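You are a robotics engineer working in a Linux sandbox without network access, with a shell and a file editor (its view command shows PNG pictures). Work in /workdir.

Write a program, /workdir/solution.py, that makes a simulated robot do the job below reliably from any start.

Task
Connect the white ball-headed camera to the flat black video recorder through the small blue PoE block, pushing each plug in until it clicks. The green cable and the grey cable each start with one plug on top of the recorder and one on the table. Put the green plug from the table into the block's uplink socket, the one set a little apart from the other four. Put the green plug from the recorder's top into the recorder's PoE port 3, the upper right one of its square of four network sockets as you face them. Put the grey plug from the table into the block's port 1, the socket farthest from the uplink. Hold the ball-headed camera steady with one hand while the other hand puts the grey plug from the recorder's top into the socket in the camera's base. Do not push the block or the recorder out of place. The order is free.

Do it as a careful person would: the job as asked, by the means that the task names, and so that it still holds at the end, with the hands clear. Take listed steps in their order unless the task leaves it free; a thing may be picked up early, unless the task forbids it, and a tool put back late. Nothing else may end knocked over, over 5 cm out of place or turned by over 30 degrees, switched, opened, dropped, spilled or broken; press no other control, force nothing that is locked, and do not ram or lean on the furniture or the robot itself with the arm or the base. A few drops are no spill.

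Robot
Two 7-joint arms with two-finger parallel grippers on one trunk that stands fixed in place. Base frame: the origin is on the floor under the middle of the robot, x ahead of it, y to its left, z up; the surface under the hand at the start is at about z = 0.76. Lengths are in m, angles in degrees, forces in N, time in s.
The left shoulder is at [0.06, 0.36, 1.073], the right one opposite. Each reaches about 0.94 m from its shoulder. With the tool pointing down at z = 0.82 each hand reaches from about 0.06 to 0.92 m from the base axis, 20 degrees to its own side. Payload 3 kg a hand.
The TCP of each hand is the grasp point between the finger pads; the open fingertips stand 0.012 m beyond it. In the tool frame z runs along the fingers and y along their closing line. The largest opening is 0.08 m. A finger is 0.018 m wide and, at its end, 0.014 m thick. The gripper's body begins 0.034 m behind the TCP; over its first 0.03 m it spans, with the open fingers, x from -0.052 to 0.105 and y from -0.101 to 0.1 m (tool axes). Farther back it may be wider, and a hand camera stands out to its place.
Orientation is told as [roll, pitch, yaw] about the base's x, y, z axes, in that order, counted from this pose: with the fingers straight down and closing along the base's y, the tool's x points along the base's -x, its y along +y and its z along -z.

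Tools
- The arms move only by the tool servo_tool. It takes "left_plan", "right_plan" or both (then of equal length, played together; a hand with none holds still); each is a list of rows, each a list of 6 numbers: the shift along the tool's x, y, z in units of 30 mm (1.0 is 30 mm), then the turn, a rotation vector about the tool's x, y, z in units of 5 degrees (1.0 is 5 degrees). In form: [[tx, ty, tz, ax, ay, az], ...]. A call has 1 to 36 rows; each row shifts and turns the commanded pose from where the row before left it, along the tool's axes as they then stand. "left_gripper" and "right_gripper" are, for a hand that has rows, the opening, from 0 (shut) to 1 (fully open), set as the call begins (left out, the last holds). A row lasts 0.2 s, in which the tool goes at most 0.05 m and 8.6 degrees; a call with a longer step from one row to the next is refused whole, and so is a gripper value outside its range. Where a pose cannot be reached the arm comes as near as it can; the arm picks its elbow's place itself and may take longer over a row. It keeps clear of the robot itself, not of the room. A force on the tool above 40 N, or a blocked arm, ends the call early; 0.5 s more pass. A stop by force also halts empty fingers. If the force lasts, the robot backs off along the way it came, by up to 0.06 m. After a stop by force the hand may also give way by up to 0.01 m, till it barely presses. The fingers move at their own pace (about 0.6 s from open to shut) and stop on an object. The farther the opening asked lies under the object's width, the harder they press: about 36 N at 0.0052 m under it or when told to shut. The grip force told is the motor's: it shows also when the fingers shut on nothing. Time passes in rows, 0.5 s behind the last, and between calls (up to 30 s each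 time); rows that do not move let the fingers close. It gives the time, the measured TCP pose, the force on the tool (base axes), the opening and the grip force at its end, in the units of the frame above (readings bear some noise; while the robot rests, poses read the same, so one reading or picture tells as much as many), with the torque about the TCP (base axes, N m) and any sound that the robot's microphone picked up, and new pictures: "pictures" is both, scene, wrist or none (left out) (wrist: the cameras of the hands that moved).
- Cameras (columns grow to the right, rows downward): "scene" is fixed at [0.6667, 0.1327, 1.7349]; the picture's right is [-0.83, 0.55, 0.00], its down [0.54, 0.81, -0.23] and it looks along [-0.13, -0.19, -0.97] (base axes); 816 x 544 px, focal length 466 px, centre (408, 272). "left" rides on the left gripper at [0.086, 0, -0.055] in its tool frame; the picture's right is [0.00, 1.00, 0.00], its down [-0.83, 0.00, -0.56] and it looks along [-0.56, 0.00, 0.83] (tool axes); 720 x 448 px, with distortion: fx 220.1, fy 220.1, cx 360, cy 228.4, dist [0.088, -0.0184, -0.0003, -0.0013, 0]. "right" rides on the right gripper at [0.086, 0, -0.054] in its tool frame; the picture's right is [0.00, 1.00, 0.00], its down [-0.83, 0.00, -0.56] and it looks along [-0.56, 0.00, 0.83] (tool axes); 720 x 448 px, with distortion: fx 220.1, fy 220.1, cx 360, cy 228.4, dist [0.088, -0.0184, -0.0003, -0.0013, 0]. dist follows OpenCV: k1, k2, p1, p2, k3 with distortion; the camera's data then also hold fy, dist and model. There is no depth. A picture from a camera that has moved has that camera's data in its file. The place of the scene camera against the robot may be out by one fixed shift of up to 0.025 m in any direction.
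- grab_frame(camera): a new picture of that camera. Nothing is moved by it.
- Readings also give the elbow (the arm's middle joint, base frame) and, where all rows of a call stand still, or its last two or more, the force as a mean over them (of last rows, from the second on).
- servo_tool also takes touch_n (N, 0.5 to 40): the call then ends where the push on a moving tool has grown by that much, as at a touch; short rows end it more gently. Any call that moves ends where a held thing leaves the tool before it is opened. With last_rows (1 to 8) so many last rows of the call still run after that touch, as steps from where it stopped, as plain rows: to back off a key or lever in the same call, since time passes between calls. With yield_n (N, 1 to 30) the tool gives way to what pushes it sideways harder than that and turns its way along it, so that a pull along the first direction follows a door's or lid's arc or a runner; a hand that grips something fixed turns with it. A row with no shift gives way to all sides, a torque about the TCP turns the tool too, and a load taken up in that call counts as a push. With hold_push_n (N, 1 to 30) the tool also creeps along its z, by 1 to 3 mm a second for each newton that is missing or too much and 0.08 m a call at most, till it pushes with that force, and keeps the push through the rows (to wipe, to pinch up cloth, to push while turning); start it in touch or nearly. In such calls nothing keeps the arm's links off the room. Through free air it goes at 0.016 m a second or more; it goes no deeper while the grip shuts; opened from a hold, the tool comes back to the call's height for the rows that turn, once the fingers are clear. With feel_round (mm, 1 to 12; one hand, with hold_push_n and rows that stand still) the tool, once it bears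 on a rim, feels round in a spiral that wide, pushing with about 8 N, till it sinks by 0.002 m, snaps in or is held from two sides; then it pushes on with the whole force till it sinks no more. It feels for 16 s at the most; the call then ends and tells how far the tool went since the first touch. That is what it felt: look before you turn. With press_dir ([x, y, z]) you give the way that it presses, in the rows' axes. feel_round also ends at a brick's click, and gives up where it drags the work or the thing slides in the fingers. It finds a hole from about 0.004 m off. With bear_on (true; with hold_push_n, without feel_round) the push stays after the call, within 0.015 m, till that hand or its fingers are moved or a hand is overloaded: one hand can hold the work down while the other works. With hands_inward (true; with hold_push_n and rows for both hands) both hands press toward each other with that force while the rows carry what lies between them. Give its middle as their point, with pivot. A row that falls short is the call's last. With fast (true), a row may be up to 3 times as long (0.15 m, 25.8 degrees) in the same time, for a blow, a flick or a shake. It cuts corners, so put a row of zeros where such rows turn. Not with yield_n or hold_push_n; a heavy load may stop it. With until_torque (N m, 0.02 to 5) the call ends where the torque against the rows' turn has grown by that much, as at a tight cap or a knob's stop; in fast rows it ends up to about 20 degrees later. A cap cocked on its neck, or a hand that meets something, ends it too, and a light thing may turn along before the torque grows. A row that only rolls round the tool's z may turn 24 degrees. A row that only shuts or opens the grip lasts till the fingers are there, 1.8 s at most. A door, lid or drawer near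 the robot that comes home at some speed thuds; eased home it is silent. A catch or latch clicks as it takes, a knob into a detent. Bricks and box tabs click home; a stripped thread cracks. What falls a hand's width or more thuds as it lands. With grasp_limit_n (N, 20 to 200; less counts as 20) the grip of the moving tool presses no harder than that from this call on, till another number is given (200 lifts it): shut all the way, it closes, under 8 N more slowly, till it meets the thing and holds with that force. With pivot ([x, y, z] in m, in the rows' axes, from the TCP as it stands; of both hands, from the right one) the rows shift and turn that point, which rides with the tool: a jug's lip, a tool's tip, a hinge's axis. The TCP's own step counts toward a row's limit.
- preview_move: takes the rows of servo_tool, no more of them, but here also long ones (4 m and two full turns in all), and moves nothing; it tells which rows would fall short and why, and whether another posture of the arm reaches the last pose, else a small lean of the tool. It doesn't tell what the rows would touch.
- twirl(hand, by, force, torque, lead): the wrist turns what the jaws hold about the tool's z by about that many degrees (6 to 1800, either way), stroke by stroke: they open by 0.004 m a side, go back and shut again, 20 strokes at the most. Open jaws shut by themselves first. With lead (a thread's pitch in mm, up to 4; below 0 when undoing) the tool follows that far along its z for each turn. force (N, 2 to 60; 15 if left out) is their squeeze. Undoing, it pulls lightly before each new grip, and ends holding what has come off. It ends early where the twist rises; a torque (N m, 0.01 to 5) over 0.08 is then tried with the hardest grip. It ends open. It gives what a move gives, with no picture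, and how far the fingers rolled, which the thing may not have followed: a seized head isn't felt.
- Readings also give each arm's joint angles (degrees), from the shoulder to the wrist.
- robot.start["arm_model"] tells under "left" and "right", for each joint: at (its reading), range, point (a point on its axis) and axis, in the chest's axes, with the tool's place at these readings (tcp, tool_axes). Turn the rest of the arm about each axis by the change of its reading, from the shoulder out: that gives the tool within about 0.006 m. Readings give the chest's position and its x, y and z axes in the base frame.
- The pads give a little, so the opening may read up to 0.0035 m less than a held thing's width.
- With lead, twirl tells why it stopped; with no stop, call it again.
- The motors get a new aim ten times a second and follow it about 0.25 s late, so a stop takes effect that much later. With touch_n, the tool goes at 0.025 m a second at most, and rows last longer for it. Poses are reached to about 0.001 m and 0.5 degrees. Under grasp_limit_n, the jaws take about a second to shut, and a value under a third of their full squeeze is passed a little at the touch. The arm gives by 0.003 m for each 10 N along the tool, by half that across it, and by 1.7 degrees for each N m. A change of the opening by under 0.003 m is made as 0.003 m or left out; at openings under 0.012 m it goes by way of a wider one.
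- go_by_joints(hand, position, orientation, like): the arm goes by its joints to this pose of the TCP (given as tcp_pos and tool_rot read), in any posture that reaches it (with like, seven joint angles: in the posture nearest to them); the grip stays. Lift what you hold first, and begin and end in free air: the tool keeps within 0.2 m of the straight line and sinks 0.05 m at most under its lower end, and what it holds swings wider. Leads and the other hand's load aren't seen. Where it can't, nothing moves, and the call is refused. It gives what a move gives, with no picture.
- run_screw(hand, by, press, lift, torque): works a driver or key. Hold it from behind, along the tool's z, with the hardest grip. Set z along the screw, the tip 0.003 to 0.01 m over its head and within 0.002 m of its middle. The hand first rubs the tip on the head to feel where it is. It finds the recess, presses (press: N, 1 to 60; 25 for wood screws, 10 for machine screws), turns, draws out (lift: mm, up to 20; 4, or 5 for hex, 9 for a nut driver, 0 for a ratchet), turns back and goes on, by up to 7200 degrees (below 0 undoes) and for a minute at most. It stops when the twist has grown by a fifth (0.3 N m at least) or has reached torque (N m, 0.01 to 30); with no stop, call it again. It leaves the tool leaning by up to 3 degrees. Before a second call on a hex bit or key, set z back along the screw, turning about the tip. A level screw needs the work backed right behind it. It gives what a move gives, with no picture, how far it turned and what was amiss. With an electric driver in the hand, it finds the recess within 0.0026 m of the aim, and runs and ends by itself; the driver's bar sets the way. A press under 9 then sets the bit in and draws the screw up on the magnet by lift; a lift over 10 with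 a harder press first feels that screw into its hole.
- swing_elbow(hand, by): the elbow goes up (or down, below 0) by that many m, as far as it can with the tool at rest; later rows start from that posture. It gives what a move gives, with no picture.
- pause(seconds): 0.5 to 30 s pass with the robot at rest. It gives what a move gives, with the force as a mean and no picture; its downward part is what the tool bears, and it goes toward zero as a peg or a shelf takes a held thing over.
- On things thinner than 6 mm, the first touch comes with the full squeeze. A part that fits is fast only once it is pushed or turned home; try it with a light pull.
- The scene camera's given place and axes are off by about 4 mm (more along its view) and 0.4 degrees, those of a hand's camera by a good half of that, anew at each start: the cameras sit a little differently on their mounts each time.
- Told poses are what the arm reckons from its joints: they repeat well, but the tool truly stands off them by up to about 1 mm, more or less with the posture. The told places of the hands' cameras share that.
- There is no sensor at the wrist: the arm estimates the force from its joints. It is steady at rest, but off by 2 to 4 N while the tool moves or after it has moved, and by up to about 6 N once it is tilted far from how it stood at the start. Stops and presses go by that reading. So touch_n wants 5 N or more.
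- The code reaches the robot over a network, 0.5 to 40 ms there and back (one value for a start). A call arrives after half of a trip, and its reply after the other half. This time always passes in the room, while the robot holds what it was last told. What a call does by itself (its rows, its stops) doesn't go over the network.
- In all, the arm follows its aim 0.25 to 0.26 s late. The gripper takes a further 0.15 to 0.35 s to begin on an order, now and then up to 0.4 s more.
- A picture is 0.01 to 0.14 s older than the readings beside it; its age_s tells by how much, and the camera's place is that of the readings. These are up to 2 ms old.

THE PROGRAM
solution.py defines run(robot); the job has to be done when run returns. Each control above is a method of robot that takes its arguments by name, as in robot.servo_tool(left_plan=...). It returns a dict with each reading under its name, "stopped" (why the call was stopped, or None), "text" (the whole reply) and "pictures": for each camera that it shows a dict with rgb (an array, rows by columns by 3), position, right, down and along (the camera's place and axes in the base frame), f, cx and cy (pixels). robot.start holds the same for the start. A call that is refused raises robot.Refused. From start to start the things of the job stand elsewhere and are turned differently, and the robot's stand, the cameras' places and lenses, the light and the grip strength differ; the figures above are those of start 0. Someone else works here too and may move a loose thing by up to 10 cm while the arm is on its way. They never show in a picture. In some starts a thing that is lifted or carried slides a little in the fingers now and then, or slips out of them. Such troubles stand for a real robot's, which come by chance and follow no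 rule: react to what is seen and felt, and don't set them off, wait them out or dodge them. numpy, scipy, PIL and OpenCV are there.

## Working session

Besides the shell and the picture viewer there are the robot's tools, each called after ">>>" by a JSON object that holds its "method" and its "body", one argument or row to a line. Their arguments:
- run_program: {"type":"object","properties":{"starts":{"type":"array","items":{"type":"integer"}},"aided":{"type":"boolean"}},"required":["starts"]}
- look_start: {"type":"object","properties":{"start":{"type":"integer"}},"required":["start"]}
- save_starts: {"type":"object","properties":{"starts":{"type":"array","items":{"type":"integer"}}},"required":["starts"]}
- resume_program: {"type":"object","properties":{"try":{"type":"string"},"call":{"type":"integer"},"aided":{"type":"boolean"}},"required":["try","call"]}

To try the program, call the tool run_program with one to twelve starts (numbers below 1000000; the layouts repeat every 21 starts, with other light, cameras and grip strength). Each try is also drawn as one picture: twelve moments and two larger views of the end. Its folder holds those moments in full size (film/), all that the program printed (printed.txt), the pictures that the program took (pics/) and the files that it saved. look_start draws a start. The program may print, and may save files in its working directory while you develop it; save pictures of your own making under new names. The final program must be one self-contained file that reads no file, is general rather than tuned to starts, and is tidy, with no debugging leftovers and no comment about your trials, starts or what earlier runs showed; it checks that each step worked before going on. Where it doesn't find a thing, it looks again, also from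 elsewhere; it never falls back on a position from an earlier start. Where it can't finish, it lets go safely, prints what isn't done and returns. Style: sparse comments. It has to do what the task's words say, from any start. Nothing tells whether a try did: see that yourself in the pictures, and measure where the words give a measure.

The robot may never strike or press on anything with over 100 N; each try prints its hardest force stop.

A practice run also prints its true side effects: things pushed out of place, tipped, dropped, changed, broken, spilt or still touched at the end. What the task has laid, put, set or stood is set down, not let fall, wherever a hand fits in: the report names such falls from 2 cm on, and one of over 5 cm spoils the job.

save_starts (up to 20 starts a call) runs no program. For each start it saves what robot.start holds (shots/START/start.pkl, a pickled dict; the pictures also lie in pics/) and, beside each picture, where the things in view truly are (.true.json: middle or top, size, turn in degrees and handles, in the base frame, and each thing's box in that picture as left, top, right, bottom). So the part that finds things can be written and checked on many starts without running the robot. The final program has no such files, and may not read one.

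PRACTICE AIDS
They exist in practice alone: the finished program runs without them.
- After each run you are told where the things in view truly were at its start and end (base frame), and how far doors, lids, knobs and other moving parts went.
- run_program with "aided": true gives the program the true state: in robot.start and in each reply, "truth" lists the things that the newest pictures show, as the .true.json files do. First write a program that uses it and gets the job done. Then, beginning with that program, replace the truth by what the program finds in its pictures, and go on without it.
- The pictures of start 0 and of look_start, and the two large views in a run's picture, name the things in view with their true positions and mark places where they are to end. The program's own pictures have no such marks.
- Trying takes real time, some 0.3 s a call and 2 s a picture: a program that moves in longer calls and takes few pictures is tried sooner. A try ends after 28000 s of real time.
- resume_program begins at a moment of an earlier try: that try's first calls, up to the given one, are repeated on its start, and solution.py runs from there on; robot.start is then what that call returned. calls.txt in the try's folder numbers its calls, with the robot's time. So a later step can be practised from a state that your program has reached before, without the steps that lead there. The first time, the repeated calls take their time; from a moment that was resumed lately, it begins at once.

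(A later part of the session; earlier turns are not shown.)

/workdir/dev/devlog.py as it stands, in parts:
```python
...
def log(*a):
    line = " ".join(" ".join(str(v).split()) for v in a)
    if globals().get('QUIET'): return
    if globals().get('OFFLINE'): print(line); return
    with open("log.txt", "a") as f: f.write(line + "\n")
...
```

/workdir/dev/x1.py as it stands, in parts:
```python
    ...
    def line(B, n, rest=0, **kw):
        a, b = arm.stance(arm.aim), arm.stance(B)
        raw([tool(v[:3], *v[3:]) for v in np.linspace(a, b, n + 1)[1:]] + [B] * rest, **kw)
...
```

```bash
cd /workdir; for s in 0 14 17 8; do echo == $s; grep -E 'DEPTH|steer|track|follow|SHORT|\[.[A-Za-z]' runs/012_start$s/log.txt | awk '/^steer/{l=$0; next} {if (l) print l; l=""; print}' | cut -c1-150 | head -75; done | sed 's/ -\?0\. / 0 /g' | head -230
```

```text
== 0
track recorder [ 619.13 -299.47 791.25 34.74 -0.11 -0.02] 0.87 2
track recorder [ 618.72 -299.85 791.61 34.69 -0.12 0.02] 0.85 3
follow [-0.76 3.91 0.04 0.24 0 0. ]
follow [-0.64 0.5 0.03 0.35 0 -0. ]
follow [-0.36 3.48 0.01 0.52 0 0. ]
follow [-0.62 1. 0 0.18 0 -0. ]
track recorder [ 618.51 -299.87 791.75 34.39 -0.15 0.03] 0.9 2
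track recorder [ 618.59 -299.79 791.65 34.4 -0.17 0.02] 0.89 3
steer [-1.86 -0.08 -0.87]
DEPTH 3 [ 2.85 -0.27 -0.96] moved [ 2.67 -2.09 0.01 -2.18 0 -0. ] 0.27 F [-3.82 0.07 -1.31] 0
DEPTH 5 [ 5.1 -0.02 -0.95] moved [-0.14 -4.1 0.05 0.5 0 -0. ] 0.43 F [-1.07 0.73 -0.9 ] 0
DEPTH 7 [ 7.44 -0.27 -0.99] moved [-0.04 -5.83 -0.03 0.5 0 -0. ] 0.43 F [-2.79 0.34 -1.51] 0
DEPTH 9 [ 8.9 -0.01 -1.34] moved [-0.44 -5.42 -0.1 0.43 0 -0. ] 0.43 F [-1.84 -0.92 -1.41] 0
DEPTH 11 [10.9 0.08 -1.13] moved [-0.13 -5.48 -0.09 0.49 0 -0. ] 0.39 F [-2.81 -0.74 -1.01] 0
DEPTH 12 [11.39 0.49 -1.08] moved [-0.23 -7.68 -0.06 0.45 0 -0. ] 0.43 F [-3.75 -1.06 -3.01] 0
DEPTH 13 [12.76 0.22 -1.13] moved [-0.23 -6.98 -0.08 0.42 0 -0. ] 0.43 F [-3.68 0.82 -0.91] 0
DEPTH 14 [13.6 -0.13 -0.77] moved [ 0.44 -6.52 -0.01 0.61 0 -0. ] 0.39 F [-4.75 1.56 -0.22] 0
DEPTH 15 [14.15 -0.07 -0.67] moved [ 0.29 -4.04 0.07 0.5 0 -0. ] 0.51 F [-4.19 -0.28 -0.91] 0
DEPTH 16 [15.04 -0.15 -0.67] moved [ 0.11 -4.27 0.04 0.45 0 -0. ] 0.55 F [-4.35 0.55 0.09] 0
track recorder [ 631.7 -314.24 792.57 36.34 -0.01 0.03] 0.33 2
== 14
track recorder [ 617.84 -249.7 790.92 35.23 0.01 0.04] 0.89 2
track recorder [ 617.65 -249.85 791.14 35.21 -0.01 0.07] 0.92 3
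follow [-0.04 0.15 -0.06 -0.27 0 -0. ]
follow [ 0.11 0.17 -0.04 -0.16 0 -0. ]
follow [ 0.04 0.42 -0.12 -0.29 0 -0. ]
follow [ 0.32 0.52 -0.13 -0.21 0 -0. ]
track recorder [ 618.32 -249.38 790.83 35.21 0.02 0.12] 0.88 2
track recorder [ 618.25 -249.43 790.88 35.29 0 0.19] 0.88 3
steer [-1.22 -0.24 -0.67]
DEPTH 3 [ 3.23 0.17 -0.97] moved [ 1.85 0.41 -0.02 2.37 0 -0. ] 0.51 F [-2.49 1.15 0.2 ] 0
DEPTH 5 [ 3.3 0.11 -1.12] moved [-0.44 0.45 0.12 -0.08 0 -0. ] 0.47 F [-7.32 1.26 0.9 ] 0
DEPTH 7 [ 7.53 0.18 -1.57] moved [-0.61 0.12 0.25 -0.12 0 -0. ] 0.63 F [-0.29 0.45 -1.5 ] 0
DEPTH 9 [ 9.15 0.25 -1.52] moved [-0.62 0.13 0.38 -0.22 0 -0. ] 0.55 F [-2.02 -0.79 -2.8 ] 0
DEPTH 11 [10.99 0.42 -1.62] moved [-0.85 0.07 0.44 -0.11 0 -0. ] 0.55 F [-1.33 1.05 -3.2 ] 0
DEPTH 12 [11.99 0.45 -1.42] moved [-0.67 0.12 0.5 -0.06 0 -0. ] 0.67 F [-2.11 1.85 -3.01] 0
DEPTH 13 [12.93 0.39 -1.72] moved [-1.07 -0.06 0.47 -0.22 0 -0. ] 0.67 F [-2.17 0.91 -4.1 ] 0
DEPTH 14 [14.01 0.36 -1.42] moved [-0.61 0.08 0.52 -0.15 0 -0. ] 0.55 F [-1.91 0.24 -3.7 ] 0
DEPTH 15 [15.46 0.27 -1.32] moved [-0.96 0.03 0.52 -0.19 0 -0. ] 0.63 F [-0.69 0.23 -2.9 ] 1
track PoE block [834.27 209.27 774.5 -0.16 -0.07 -0.09] 0.99 2
track PoE block [834.27 209.26 774.45 -0.21 -0.08 -0.02] 0.95 3
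steer [-2.71 0.15 -0.79]
DEPTH 3 [ 2.89 0.17 -0.48] moved [ 0.57 -0.03 -0.13 0.24 0 -0. ] 0.86 F [-1.71 1.39 0.6 ] 0
DEPTH 5 [ 4.59 -0.4 -0.38] moved [ 2.98 -0.51 -0.12 1.56 0 -0. ] 0.86 F [-3.3 0.59 -0.3 ] 0
DEPTH 7 [ 6.89 -0.64 -0.58] moved [ 3.77 -0.8 0.11 1.71 0 -0. ] 0.86 F [-2.4 -0.51 -0.9 ] 0
DEPTH 9 [ 9.39 -0.41 -0.87] moved [ 3.12 -0.85 -0.15 1.65 0 -0. ] 0.86 F [-2.1 -0.51 0.2 ] 0
DEPTH 11 [11.29 -0.55 -0.97] moved [ 3.24 -0.88 -0.08 1.65 0 -0. ] 0.86 F [-2.5 -0.61 -0.6 ] 0
DEPTH 12 [11.79 -0.2 -0.87] moved [ 3.61 -0.47 0.01 1.75 0 -0. ] 0.88 F [-2.09 -1.11 -0.7 ] 0
DEPTH 13 [13.29 -0.59 -0.57] moved [ 4.56 -0.85 0.38 2.11 0 -0. ] 0.88 F [-3.29 -1.11 -0.7 ] 0
track PoE block [832.03 210.5 774.14 -1.15 -0.13 0.04] 1.0 2
track PoE block [831.84 210.49 774.33 -1.13 -0.18 0.02] 0.98 3
steer [-2.63 -0.16 -0.57]
DEPTH 3 [ 3.16 0.16 -0.45] moved [ 0.48 -0.02 0.14 0.22 0 -0. ] 0.86 F [-2.3 0.05 -0.71] 0
DEPTH 5 [ 4.97 -0.11 -0.64] moved [-0.23 -0.3 0.07 -0.07 0 -0. ] 0.87 F [-1.29 -0.43 -1.1 ] 0
DEPTH 7 [ 7.17 -0.16 -0.84] moved [-0.26 -0.21 0.01 -0.11 0 -0. ] 0.88 F [-1.97 -1.54 -1.11] 0
DEPTH 9 [ 8.46 -0.44 -0.49] moved [ 1.03 -0.5 0.24 0.46 0 -0. ] 0.88 F [-1.87 -1.14 -1.61] 0
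DEPTH 11 [10.67 -1.09 -0.78] moved [ 1.95 -1.47 0.23 1.12 0 -0. ] 0.86 F [-1.67 -1.43 -1.8 ] 0
DEPTH 12 [11.56 -0.28 -0.88] moved [ 1.56 -0.77 0.33 0.8 0 -0. ] 0.85 F [-2.57 -1.35 -2.21] 0
DEPTH 13 [13.06 -0.65 -1.07] moved [ 2.32 -1.15 0.2 1.09 0 -0. ] 0.85 F [-2.6 0.35 -2.01] 0
DEPTH 14 [13.76 -0.43 -0.67] moved [ 3.02 -0.79 0.53 1.14 0 -0. ] 0.88 F [-2.78 -0.96 -2.01] 0
DEPTH 15 [15.08 -0.61 -0.91] moved [ 2.96 -1.17 0.34 1.25 0 -0. ] 0.88 F [-1.99 -0.24 -1.21] 0
DEPTH 16 [15.58 -0.4 -0.71] moved [ 3.66 -0.81 0.46 1.43 0 -0. ] 0.92 F [-1.97 -1.14 -1.31] 0
track PoE block [832.08 211.1 774.36 -1.29 -0.11 -0.05] 0.99 2
track PoE block [831.94 211.07 774.44 -1.34 -0.15 -0.01] 0.98 3
steer [-2.85 0.03 -0.02]
DEPTH 3 [ 2.64 -0.24 -0.56] moved [ 0.9 0.26 0.02 0.47 0 0. ] 0.9 F [-1.42 0.77 0.7 ] 0
DEPTH 5 [ 4.94 0.01 -0.45] moved [ 1.05 -0.21 0.14 0.57 0 -0. ] 0.86 F [-3.71 0.51 -0.41] 0
DEPTH 7 [ 7.25 -0.53 -0.54] moved [ 1.71 -0.86 0.15 1.06 0 -0. ] 0.86 F [-1.38 -0.93 1.2 ] 0
DEPTH 9 [ 9.15 -0.59 -0.54] moved [ 1.64 -0.96 0.24 0.95 0 -0. ] 0.86 F [-1.55 -2.24 -0.6 ] 0
DEPTH 11 [11.05 -0.44 -1.03] moved [ 0.91 -0.84 0.2 0.62 0 -0. ] 0.87 F [ 0.22 -0.69 -1.1 ] 0
DEPTH 12 [11.75 -0.43 -0.83] moved [ 1.43 -0.75 0.37 0.78 0 -0. ] 0.88 F [-0.49 -0.41 -0.9 ] 0
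DEPTH 13 [12.95 -0.6 -0.23] moved [ 2.35 -0.87 0.91 1.1 0 0. ] 0.88 F [-1.58 -0.84 -0.9 ] 0
DEPTH 14 [13.55 -0.18 -0.53] moved [ 1.76 -0.73 0.82 0.89 0 0. ] 0.88 F [-2.46 -1.76 -0.81] 0
DEPTH 15 [14.85 -0.55 -0.42] moved [ 2.46 -1.01 0.83 1.1 0 0. ] 0.92 F [-1.8 0.16 -1.2 ] 0
DEPTH 16 [15.65 -0.14 -0.92] moved [ 2.59 -0.72 0.43 1.13 0 -0. ] 0.92 F [-1.88 -0.84 -0.9 ] 0
track PoE block [829.04 211.6 774.21 -2.46 -0.14 -0.01] 1.0 2
track PoE block [828.82 211.58 774.4 -2.43 -0.19 0.02] 0.98 3
steer [-2.81 -0.2 -0.5 ]
DEPTH 3 [ 2.96 0.29 -0.54] moved [ 0.68 0.19 -0.03 0.32 0 -0. ] 0.86 F [-1.71 0.23 -1.31] 0
DEPTH 5 [ 5.01 -0.32 -0.68] moved [ 0.82 0 -0.1 0.49 0 -0. ] 0.86 F [-1.05 1.26 -1.2 ] 0
DEPTH 7 [ 6.82 -0.6 -0.77] moved [ 1.07 -0.2 -0.15 0.45 0 -0. ] 0.86 F [-0.74 1.07 -0.6 ] 0
DEPTH 9 [ 9.29 -0.39 -0.71] moved [ 1.49 -0.75 0.02 0.79 0 -0. ] 0.88 F [-1.84 -1.28 -2.61] 0
DEPTH 11 [11.4 -0.4 -1.11] moved [ 1.07 -0.85 0.03 0.49 0 -0. ] 0.88 F [-1.17 -0.65 -2.3 ] 0
DEPTH 12 [11.5 -0.5 -0.91] moved [ 1.44 -0.83 0.15 0.65 0 -0. ] 0.88 F [-0.67 -0.43 -2.6 ] 0
DEPTH 13 [12.6 -0.35 -1.2 ] moved [ 1.84 -0.83 -0.03 0.92 0 -0. ] 0.88 F [-2.65 -1.11 -1.51] 0
DEPTH 14 [14. -0.39 -0.2 ] moved [ 4.07 -0.37 0.62 1.72 0 -0. ] 0.88 F [-2.79 -0.22 -2.31] 0
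track PoE block [826.4 212.55 774.71 -3.61 -0.14 -0.17] 1.0 2
track PoE block [826.23 212.51 774.78 -3.69 -0.16 -0.09] 0.97 3
track PoE block [832.02 302.76 774.68 -3.36 -0.04 0.06] 0.98 2
track PoE block [832.2 302.72 774.54 -3.44 -0.04 0 ] 0.95 3
steer [-2.61 0.19 -0.44]
DEPTH 3 [ 2.8 -0.18 -0.59] moved [ 0.2 0.12 0 -0.09 0 -0. ] 0.86 F [-2.4 -0.04 1.2 ] 0
DEPTH 5 [ 5.33 -0.23 -0.53] moved [-0.26 0.25 -0.05 0.14 0 0. ] 0.93 F [-1.46 -0.79 0.9 ] 0
DEPTH 7 [ 7.41 -0.2 -0.88] moved [ 0.08 0.19 -0.01 0.03 0 0. ] 0.91 F [-1.55 -0.89 -0.9 ] 0
DEPTH 9 [ 9.09 0.2 -0.98] moved [ 1.08 0.66 -0.04 -0.69 0 0. ] 0.91 F [-2.81 0.03 -1.1 ] 0
DEPTH 11 [11.18 0.32 -0.98] moved [ 2.76 0.73 -0.05 -1.17 0 0. ] 0.89 F [-2.33 0.46 -1.2 ] 0
== 17
track recorder [ 618.75 -248.97 791.27 34.93 -0.03 0.02] 0.95 2
track recorder [ 618.29 -249.32 791.71 34.9 0.02 0 ] 0.96 3
follow [ 0.11 0.59 -0.06 0.01 0 -0. ]
follow [-0.08 0.42 0.01 -0.09 0 -0. ]
follow [-0.06 0.5 -0.05 -0.05 0 -0. ]
follow [ 0.01 0.53 0.06 -0.11 0 -0. ]
track recorder [ 618.55 -248.96 791.43 35.05 0.03 0.05] 0.9 2
track recorder [ 618.39 -249.09 791.56 35.08 0.01 0.1 ] 0.9 3
steer [-1.9 0.13 -0.67]
DEPTH 3 [ 3. 0.35 -0.62] moved [ 0 0.65 0.09 -0.13 0 -0. ] 0.59 F [ 0.79 -0.44 -1.6 ] 0
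DEPTH 5 [ 4.08 -0.18 -0.97] moved [ 1.94 2.35 0.17 -2.22 0 -0. ] 0.43 F [-2.14 1.13 0 ] 0
DEPTH 7 [ 4.21 -0.18 -1.42] moved [-0.5 0.3 0.27 -0.04 0 -0. ] 0.55 F [-9.08 1.86 1.9 ] 0
DEPTH 9 [ 9.08 0.7 -1.72] moved [-0.01 0.5 0.34 0.06 0 -0. ] 0.55 F [-1.73 -1.6 -3.1 ] 0
DEPTH 11 [11.53 0.33 -1.97] moved [-0.5 0.22 0.39 -0.09 0 -0. ] 0.63 F [-0.93 0.77 -3.4 ] 0
DEPTH 12 [12.35 -0.24 -1.87] moved [-0.26 0.12 0.41 -0.07 0 -0. ] 0.59 F [-1.85 1.54 -3. ] 0
DEPTH 13 [13.58 0.12 -1.97] moved [-0.53 0.33 0.4 -0.15 0 -0. ] 0.59 F [-1.26 0.64 -2.6 ] 0
DEPTH 14 [13.52 0.03 -1.97] moved [-0.64 0.26 0.4 -0.18 0 -0. ] 0.59 F [-0.84 0.71 -2.5 ] 0
DEPTH 15 [14.96 0 -1.87] moved [-0.39 0.11 0.47 -0.14 0 -0. ] 0.55 F [-1.48 -0.55 -3. ] 0
DEPTH 16 [16.31 0.07 -1.62] moved [-0.72 0.02 0.41 -0.12 0 -0. ] 0.63 F [-0.53 -0.24 -2.5 ] 1
track PoE block [834.11 208.73 773.95 -0.27 -0.05 -0.08] 0.95 2
track PoE block [834.35 208.79 773.8 -0.18 -0.06 -0.05] 0.94 3
steer [-1.69 -0.81 -1.13]
DEPTH 3 [ 3.22 0 -0.87] moved [ 0.54 -0.34 -0.1 0.34 0 -0. ] 0.85 F [-0.01 1.5 0.5 ] 0
DEPTH 5 [ 4.82 0.21 -0.77] moved [ 0.88 -0.13 0 0.54 0 -0. ] 0.85 F [ 0.6 0.5 -0.5] 0
DEPTH 7 [ 7.02 0.11 -0.67] moved [ 0.86 -0.33 0.1 0.51 0 -0. ] 0.84 F [ 0.8 -0.6 -0.6] 0
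DEPTH 9 [ 8.7 0.22 -0.82] moved [ 0.91 -0.16 0.24 0.56 0 -0. ] 0.86 F [ 1.11 -1.8 -1. ] 0
DEPTH 11 [10.4 0.32 -1.02] moved [ 0.45 -0.14 0.27 0.46 0 -0. ] 0.88 F [-0.59 -1.7 -1.6 ] 0
DEPTH 12 [11.5 0.23 -1.12] moved [-0.04 -0.4 0.25 0.14 0 -0. ] 0.9 F [-0.7 -0.8 -1.2] 0
DEPTH 13 [12.5 0.13 -1.22] moved [ 0.37 -0.45 0.2 0.33 0 -0. ] 0.9 F [-0.79 -1.3 -1. ] 0
DEPTH 14 [13.68 -0.17 -0.67] moved [ 0.37 -0.37 0.25 -0.14 0 -0. ] 0.9 F [-0.19 -2.5 -0.7 ] 1
track PoE block [835.13 298.72 773.9 0.1 -0.04 0.08] 0.87 2
track PoE block [835.15 298.71 773.86 0.13 -0.04 0.07] 0.86 3
steer [-1.66 -0.16 -1.02]
DEPTH 3 [ 2.54 0.43 -0.72] moved [-0.81 0.34 0.12 0.21 0 -0. ] 0.71 F [-1.7 -1.6 -0.8] 0
DEPTH 5 [ 4.84 -0.47 -0.61] moved [-0.79 0.06 0.28 0.32 0 -0. ] 0.73 F [-0.8 -1. -1.2] 0
DEPTH 7 [ 6.74 -0.18 -1.01] moved [-1.13 0.31 0.19 0.5 0 -0. ] 0.77 F [-1. -1.1 -1.8] 0
DEPTH 9 [ 8.64 0.12 -1.31] moved [-0.23 0.29 0.12 -0.03 0 0. ] 0.76 F [-2.5 -2. -1. ] 0
DEPTH 11 [10.74 0.46 -1.11] moved [ 1.44 0.89 0.21 -0.89 0 -0. ] 0.74 F [-1.9 1.2 -1.8] 0
DEPTH 12 [11.54 -0.19 -1.41] moved [ 0.78 0.55 0 -0.41 0 0. ] 0.72 F [-0.4 1.2 -2.8] 0
DEPTH 13 [12.54 0.01 -1.21] moved [ 1.74 0.46 0.14 -0.69 0 -0. ] 0.72 F [-0.3 0.5 -1.9] 0
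DEPTH 14 [13.24 0.31 -1.01] moved [ 2.48 0.69 0.22 -1.2 0 -0. ] 0.73 F [-0.9 0.3 -2.7] 0
DEPTH 15 [14.34 0.7 -1.11] moved [ 2.33 1.33 0.28 -1.23 0 -0. ] 0.73 F [-1.2 -0.2 -2.4] 0
DEPTH 16 [15.28 -0.35 -1.01] moved [ 2.34 -0.29 0.37 -0.04 0 -0. ] 0.75 F [-1.7 0.3 -1.7] 1
== 8
track recorder [ 617.56 -299.28 791.2 34.93 -0.08 -0.03] 0.95 2
track recorder [ 617.63 -299.23 791.14 35.05 -0.11 0.05] 0.93 3
follow [-0.27 0.1 0.08 -0.09 0 0. ]
follow [-0.08 -1.69 0.07 -0.24 0 -0. ]
follow [ 0.2 0.3 0.05 -0.03 0 0. ]
follow [-0.09 -1.53 0.07 -0.18 0 -0. ]
track recorder [ 617.48 -299.36 791.58 34.81 -0.08 0.01] 0.92 2
track recorder [ 617.6 -299.25 791.42 34.94 -0.11 0.07] 0.93 3
steer [-2.02 -0.09 -1.14]
DEPTH 3 [ 3.09 0.24 -0.73] moved [-0.22 -2.23 -0.03 -0.09 0 0. ] 0.39 F [-3.4 -0.68 -1.11] 0
DEPTH 5 [ 4.45 0.26 -0.92] moved [ 0.1 -4.16 -0.06 -0.01 0 -0. ] 0.43 F [-5.75 -0.37 -0.51] 0
DEPTH 7 [ 4.6 0.1 -1.37] moved [-0.02 -4.55 -0.04 0.04 0 -0. ] 0.43 F [-10.06 -0.78 -0.02] 0
DEPTH 9 [ 4.73 0.01 -1.68] moved [-0.11 -4.72 0.11 0.14 0 -0. ] 0.47 F [-15.87 1.21 -0.33] 0
track recorder [ 617.78 -299.21 791.19 34.91 0.02 0.06] 0.91 2
track recorder [ 617.68 -299.31 791.3 34.99 0.01 0.09] 0.89 3
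steer [-2.08 0.24 -0.96]
DEPTH 3 [ 3.36 0.34 -0.76] moved [ 0.07 -1.31 0.15 0.05 0 -0. ] 0.39 F [-0.63 0.32 -1.3 ] 0
DEPTH 5 [ 4.28 0.24 -0.91] moved [-0.07 -1.94 0.16 0.05 0 -0. ] 0.39 F [-4.49 0.21 -1.4 ] 0
DEPTH 7 [ 4.42 0.29 -1.11] moved [-0.09 -1.58 0.23 0.03 0 -0. ] 0.39 F [-8.77 0.03 -0.7 ] 0
DEPTH 9 [ 9.67 0.3 -1.71] moved [-0.17 -1.7 0.32 0.16 0 -0. ] 0.47 F [-1.52 -0.78 -4.5 ] 0
DEPTH 11 [10.75 0.23 -1.81] moved [-0.44 -1.88 0.33 0.02 0 -0. ] 0.47 F [-2.6 -0.75 -5.2 ] 0
DEPTH 12 [12.34 0.58 -1.81] moved [-0.13 -1.21 0.33 0.05 0 0. ] 0.51 F [-2.83 -1.08 -5.2 ] 0
DEPTH 13 [13.3 0.44 -1.71] moved [-0.37 -1.6 0.42 0.09 0 0. ] 0.55 F [-2.72 -1.28 -5.4 ] 0
DEPTH 14 [13.93 -0.24 -1.91] moved [-0.66 -2.59 0.37 0.03 0 0. ] 0.51 F [-2.42 -0.15 -5. ] 0
DEPTH 15 [15.62 -0.08 -1.81] moved [-0.2 -0.15 0.34 0.08 0 0. ] 0.67 F [-2.1 -0.74 -4.9 ] 0
DEPTH 16 [15.62 -0.08 -1.81] moved [-0.31 -0.13 0.36 0.03 0 0. ] 0.67 F [-1.9 -0.63 -4.8 ] 0
track recorder [ 617.95 -298.96 790.81 34.95 -0.12 0.06] 0.92 2
track recorder [ 617.64 -299.24 791.09 35.06 -0.06 0.09] 0.9 3
steer [-1. -0.15 -0.89]
DEPTH 3 [ 3.08 -0.08 -0.78] moved [ 0.15 -1.31 0.24 0.03 0 -0. ] 0.43 F [-0.97 -0.17 -1.2 ] 0
DEPTH 5 [ 4.4 0.03 -0.83] moved [ 0.13 -1.35 0.35 -0.02 0 -0. ] 0.39 F [-4.52 0 -0.7 ] 0
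DEPTH 7 [ 4.46 -0.05 -1.28] moved [-0.25 -4.48 0.41 -0.04 0 -0. ] 0.43 F [-8.41 -0.33 -0.11] 0
DEPTH 9 [ 9. -0.34 -1.43] moved [-0.32 -4.76 0.52 0.1 0 -0. ] 0.43 F [-1.09 0.52 -3.8 ] 0
DEPTH 11 [10.53 -0.12 -1.63] moved [-0.38 -2.4 0.49 -0.08 0 -0. ] 0.43 F [-3.27 -0.15 -4.9 ] 0
DEPTH 12 [12.16 -0.36 -1.62] moved [-0.13 -2.67 0.48 0.07 0 -0. ] 0.55 F [-2.74 0.09 -5.1 ] 0
DEPTH 13 [13.39 0 -1.62] moved [-0.17 -2.3 0.51 0.02 0 -0. ] 0.55 F [-2.53 -0.31 -5. ] 0
DEPTH 14 [14.67 0.08 -1.62] moved [-0.05 -1.87 0.48 0.03 0 0. ] 0.51 F [-2.63 -0.11 -4.7 ] 0
DEPTH 15 [15.46 -0.36 -1.72] moved [-0.13 -0.08 0.44 -0.02 0 0. ] 0.67 F [-2.17 0.54 -4.2 ] 0
DEPTH 16 [16.46 -0.1 -1.22] moved [-0.31 -0.17 0.5 0 -0. 0 ] 0.75 F [-2.12 0.63 -2.8 ] 1
track PoE block [833.55 159.1 774.85 -0.13 -0.05 -0.03] 0.97 2
track PoE block [834.02 159.21 774.56 -0.01 -0.06 0.01] 0.93 3
steer [-1.56 -0.13 -0.58]
DEPTH 3 [ 2.52 0.33 -0.63] moved [ 0.33 0.09 0.02 0.2 0 -0. ] 0.87 F [ 0.5 1.5 -0.8] 0
DEPTH 5 [ 4.62 0.53 -0.93] moved [ 0.31 0.39 -0.02 0.09 0 -0. ] 0.87 F [0.3 1.4 0.4] 0
DEPTH 7 [ 6.72 0.13 -0.92] moved [ 0.06 0.15 0.04 0 -0. 0 ] 0.87 F [ 0 1.1 -0.7] 0
DEPTH 9 [ 8.62 -0.07 -1.02] moved [ 0.29 0.05 0.24 0.08 0 -0. ] 0.87 F [ 0 0.5 -1.1] 0
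DEPTH 11 [10.62 -0.32 -1.32] moved [ 1.1 -0.9 0.15 0.59 0 -0. ] 0.86 F [-1.3 -1.1 -1.1] 0
DEPTH 12 [12.12 0.08 -1.32] moved [ 2. -0.44 0.13 0.84 0 -0. ] 0.86 F [-1.4 -0.6 -0.2] 0
DEPTH 13 [12.22 0.08 -1.42] moved [ 1.77 -0.52 0.05 0.73 0 -0. ] 0.9 F [-0.7 -0.4 -0.3] 0
DEPTH 14 [13.62 0.18 -1.22] moved [ 2.54 -0.43 0.26 0.97 0 -0. ] 0.9 F [-0.8 -1.2 0.1] 0
DEPTH 15 [14.72 0.18 -1.52] moved [ 2.93 -0.49 0.06 1.1 0 -0. ] 0.9 F [-0.3 -0.4 0.7] 0
DEPTH 16 [15.62 -0.52 -0.81] moved [ 4.57 -0.86 0.56 1.77 0 -0. ] 0.92 F [ 0.2 -0.4 0.7] 0
track PoE block [832.83 160.18 774.66 -0.86 -0.06 -0.08] 0.99 2
track PoE block [832.91 160.22 774.61 -0.74 -0.06 -0.02] 0.97 3
steer [-0.84 -0.23 -0.34]
DEPTH 3 [ 2.84 -0.03 -0.79] moved [ 1.27 0.04 -0.09 0.61 0 -0. ] 0.9 F [ 1.49 0.82 -0.1 ] 0
DEPTH 5 [ 4.85 -0.41 -0.99] moved [ 1.27 -0.22 -0.19 0.57 0 -0. ] 0.85 F [1.7 0.32 0.5 ] 0
DEPTH 7 [ 6.75 -0.15 -0.69] moved [ 1.87 0.28 0.24 0.75 0 -0. ] 0.86 F [1.8 0.12 0.9 ] 0
DEPTH 9 [ 8.85 -0.06 -1.18] moved [ 0.65 -0.06 0.05 0.33 0 -0. ] 0.87 F [ 1.59 0.92 -1. ] 0
DEPTH 11 [10.75 -0.33 -1.48] moved [ 1.46 -0.26 -0.07 0.7 0 -0. ] 0.87 F [ 0.19 1.1 -0.6 ] 0
DEPTH 12 [11.65 -0.47 -1.18] moved [ 2.34 -0.49 0.16 1.02 0 -0. ] 0.87 F [ 0.7 0.41 -0.9 ] 0
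DEPTH 13 [12.55 -0.66 -1.28] moved [ 2.7 -1.07 0.12 1.33 0 -0. ] 0.86 F [ 0.5 0.31 -0.7 ] 0
DEPTH 14 [13.56 -0.95 -0.88] moved [ 3.51 -1.37 0.52 1.63 0 -0. ] 0.88 F [ 0.01 -0.5 -1. ] 0
DEPTH 15 [14.15 -0.24 -1.28] moved [ 2.67 -0.98 0.29 1.23 0 -0. ] 0.9 F [-0.38 -1.4 -1.3 ] 0
DEPTH 16 [15.65 -0.32 -1.18] moved [ 4.4 -0.82 0.28 1.86 0 -0. ] 0.9 F [-0.59 -0.71 -1.1 ] 0
track PoE block [834.43 160.97 774.52 -0.36 -0.06 0.09] 0.95 2
track PoE block [834.63 161.01 774.39 -0.26 -0.09 0.11] 0.94 3
steer [-2.04 -0.21 -0.47]
DEPTH 3 [ 2.82 0.06 -1.36] moved [ 0.27 -0.44 -0.17 0.31 0 -0. ] 0.89 F [0.4 0.1 0.8] 0
DEPTH 5 [ 4.94 0.07 -1.01] moved [ 0.97 -0.14 0.05 0.47 0 -0. ] 0.87 F [ 0.5 0.2 -0.4] 0
DEPTH 7 [ 7.14 -0.22 -0.9 ] moved [ 0.74 -0.35 0.08 0.34 0 -0. ] 0.87 F [-0. 0.1 -0.2] 0
DEPTH 9 [ 8.94 -0.52 -1.2 ] moved [ 0.21 -0.59 0.04 0.13 0 -0. ] 0.87 F [-0.4 0.4 -0.6] 0
DEPTH 11 [10.84 -0.31 -1.3 ] moved [ 0.49 -0.21 0.07 0.21 0 -0. ] 0.92 F [-0.5 0 -0.2] 0
DEPTH 12 [11.82 -0.5 -1.05] moved [ 1.52 -0.5 0.17 0.68 0 -0. ] 0.92 F [ 0.4 -0.5 -1. ] 0
DEPTH 13 [12.62 -0.15 -1.24] moved [ 1.28 -0.71 0.09 0.56 0 -0. ] 0.92 F [-0.39 -1.9 -0.6 ] 0
```

```bash
cd /workdir; cat > dev/t_a.py <<'EOF'
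import re, numpy as np, cv2
ims = []
for s in (0, 8, 14, 17):
    im = np.full((500, 400, 3), 255, np.uint8)
    for k in range(-3, 4):
        cv2.line(im, (200 + 100 * k, 0), (200 + 100 * k, 500), (200,) * 3); cv2.line(im, (0, 200 + 100 * k), (400, 200 + 100 * k), (200,) * 3)
    cv2.circle(im, (200, 200), 3, (255, 0, 0), -1)
    for l in open(f'/workdir/runs/012_start{s}/log.txt'):
        if l.startswith('PROBE'):
            v = np.array(re.findall(r'-?\d+\.?\d*', l), float)
            a, b, f = v[:3], v[3:6], v[6:]
            col = (0, 0, 255) if f[0] < -3 else (0, 160, 0) if f[0] > -2 else (0, 200, 255)
            P = lambda p: (int(200 + 100 * p[1]), int(200 - 100 * p[2]))
            cv2.circle(im, P(a), 5, col, -1); cv2.line(im, P(a), P(b), col)
            cv2.putText(im, f'{b[0]:.1f}', P(a), 0, 0.4, (0, 0, 0))
    ims.append(im)
cv2.imwrite('/workdir/view/a.png', np.hstack(ims))
EOF
python3 dev/t_a.py
```

```text
(no output)
```

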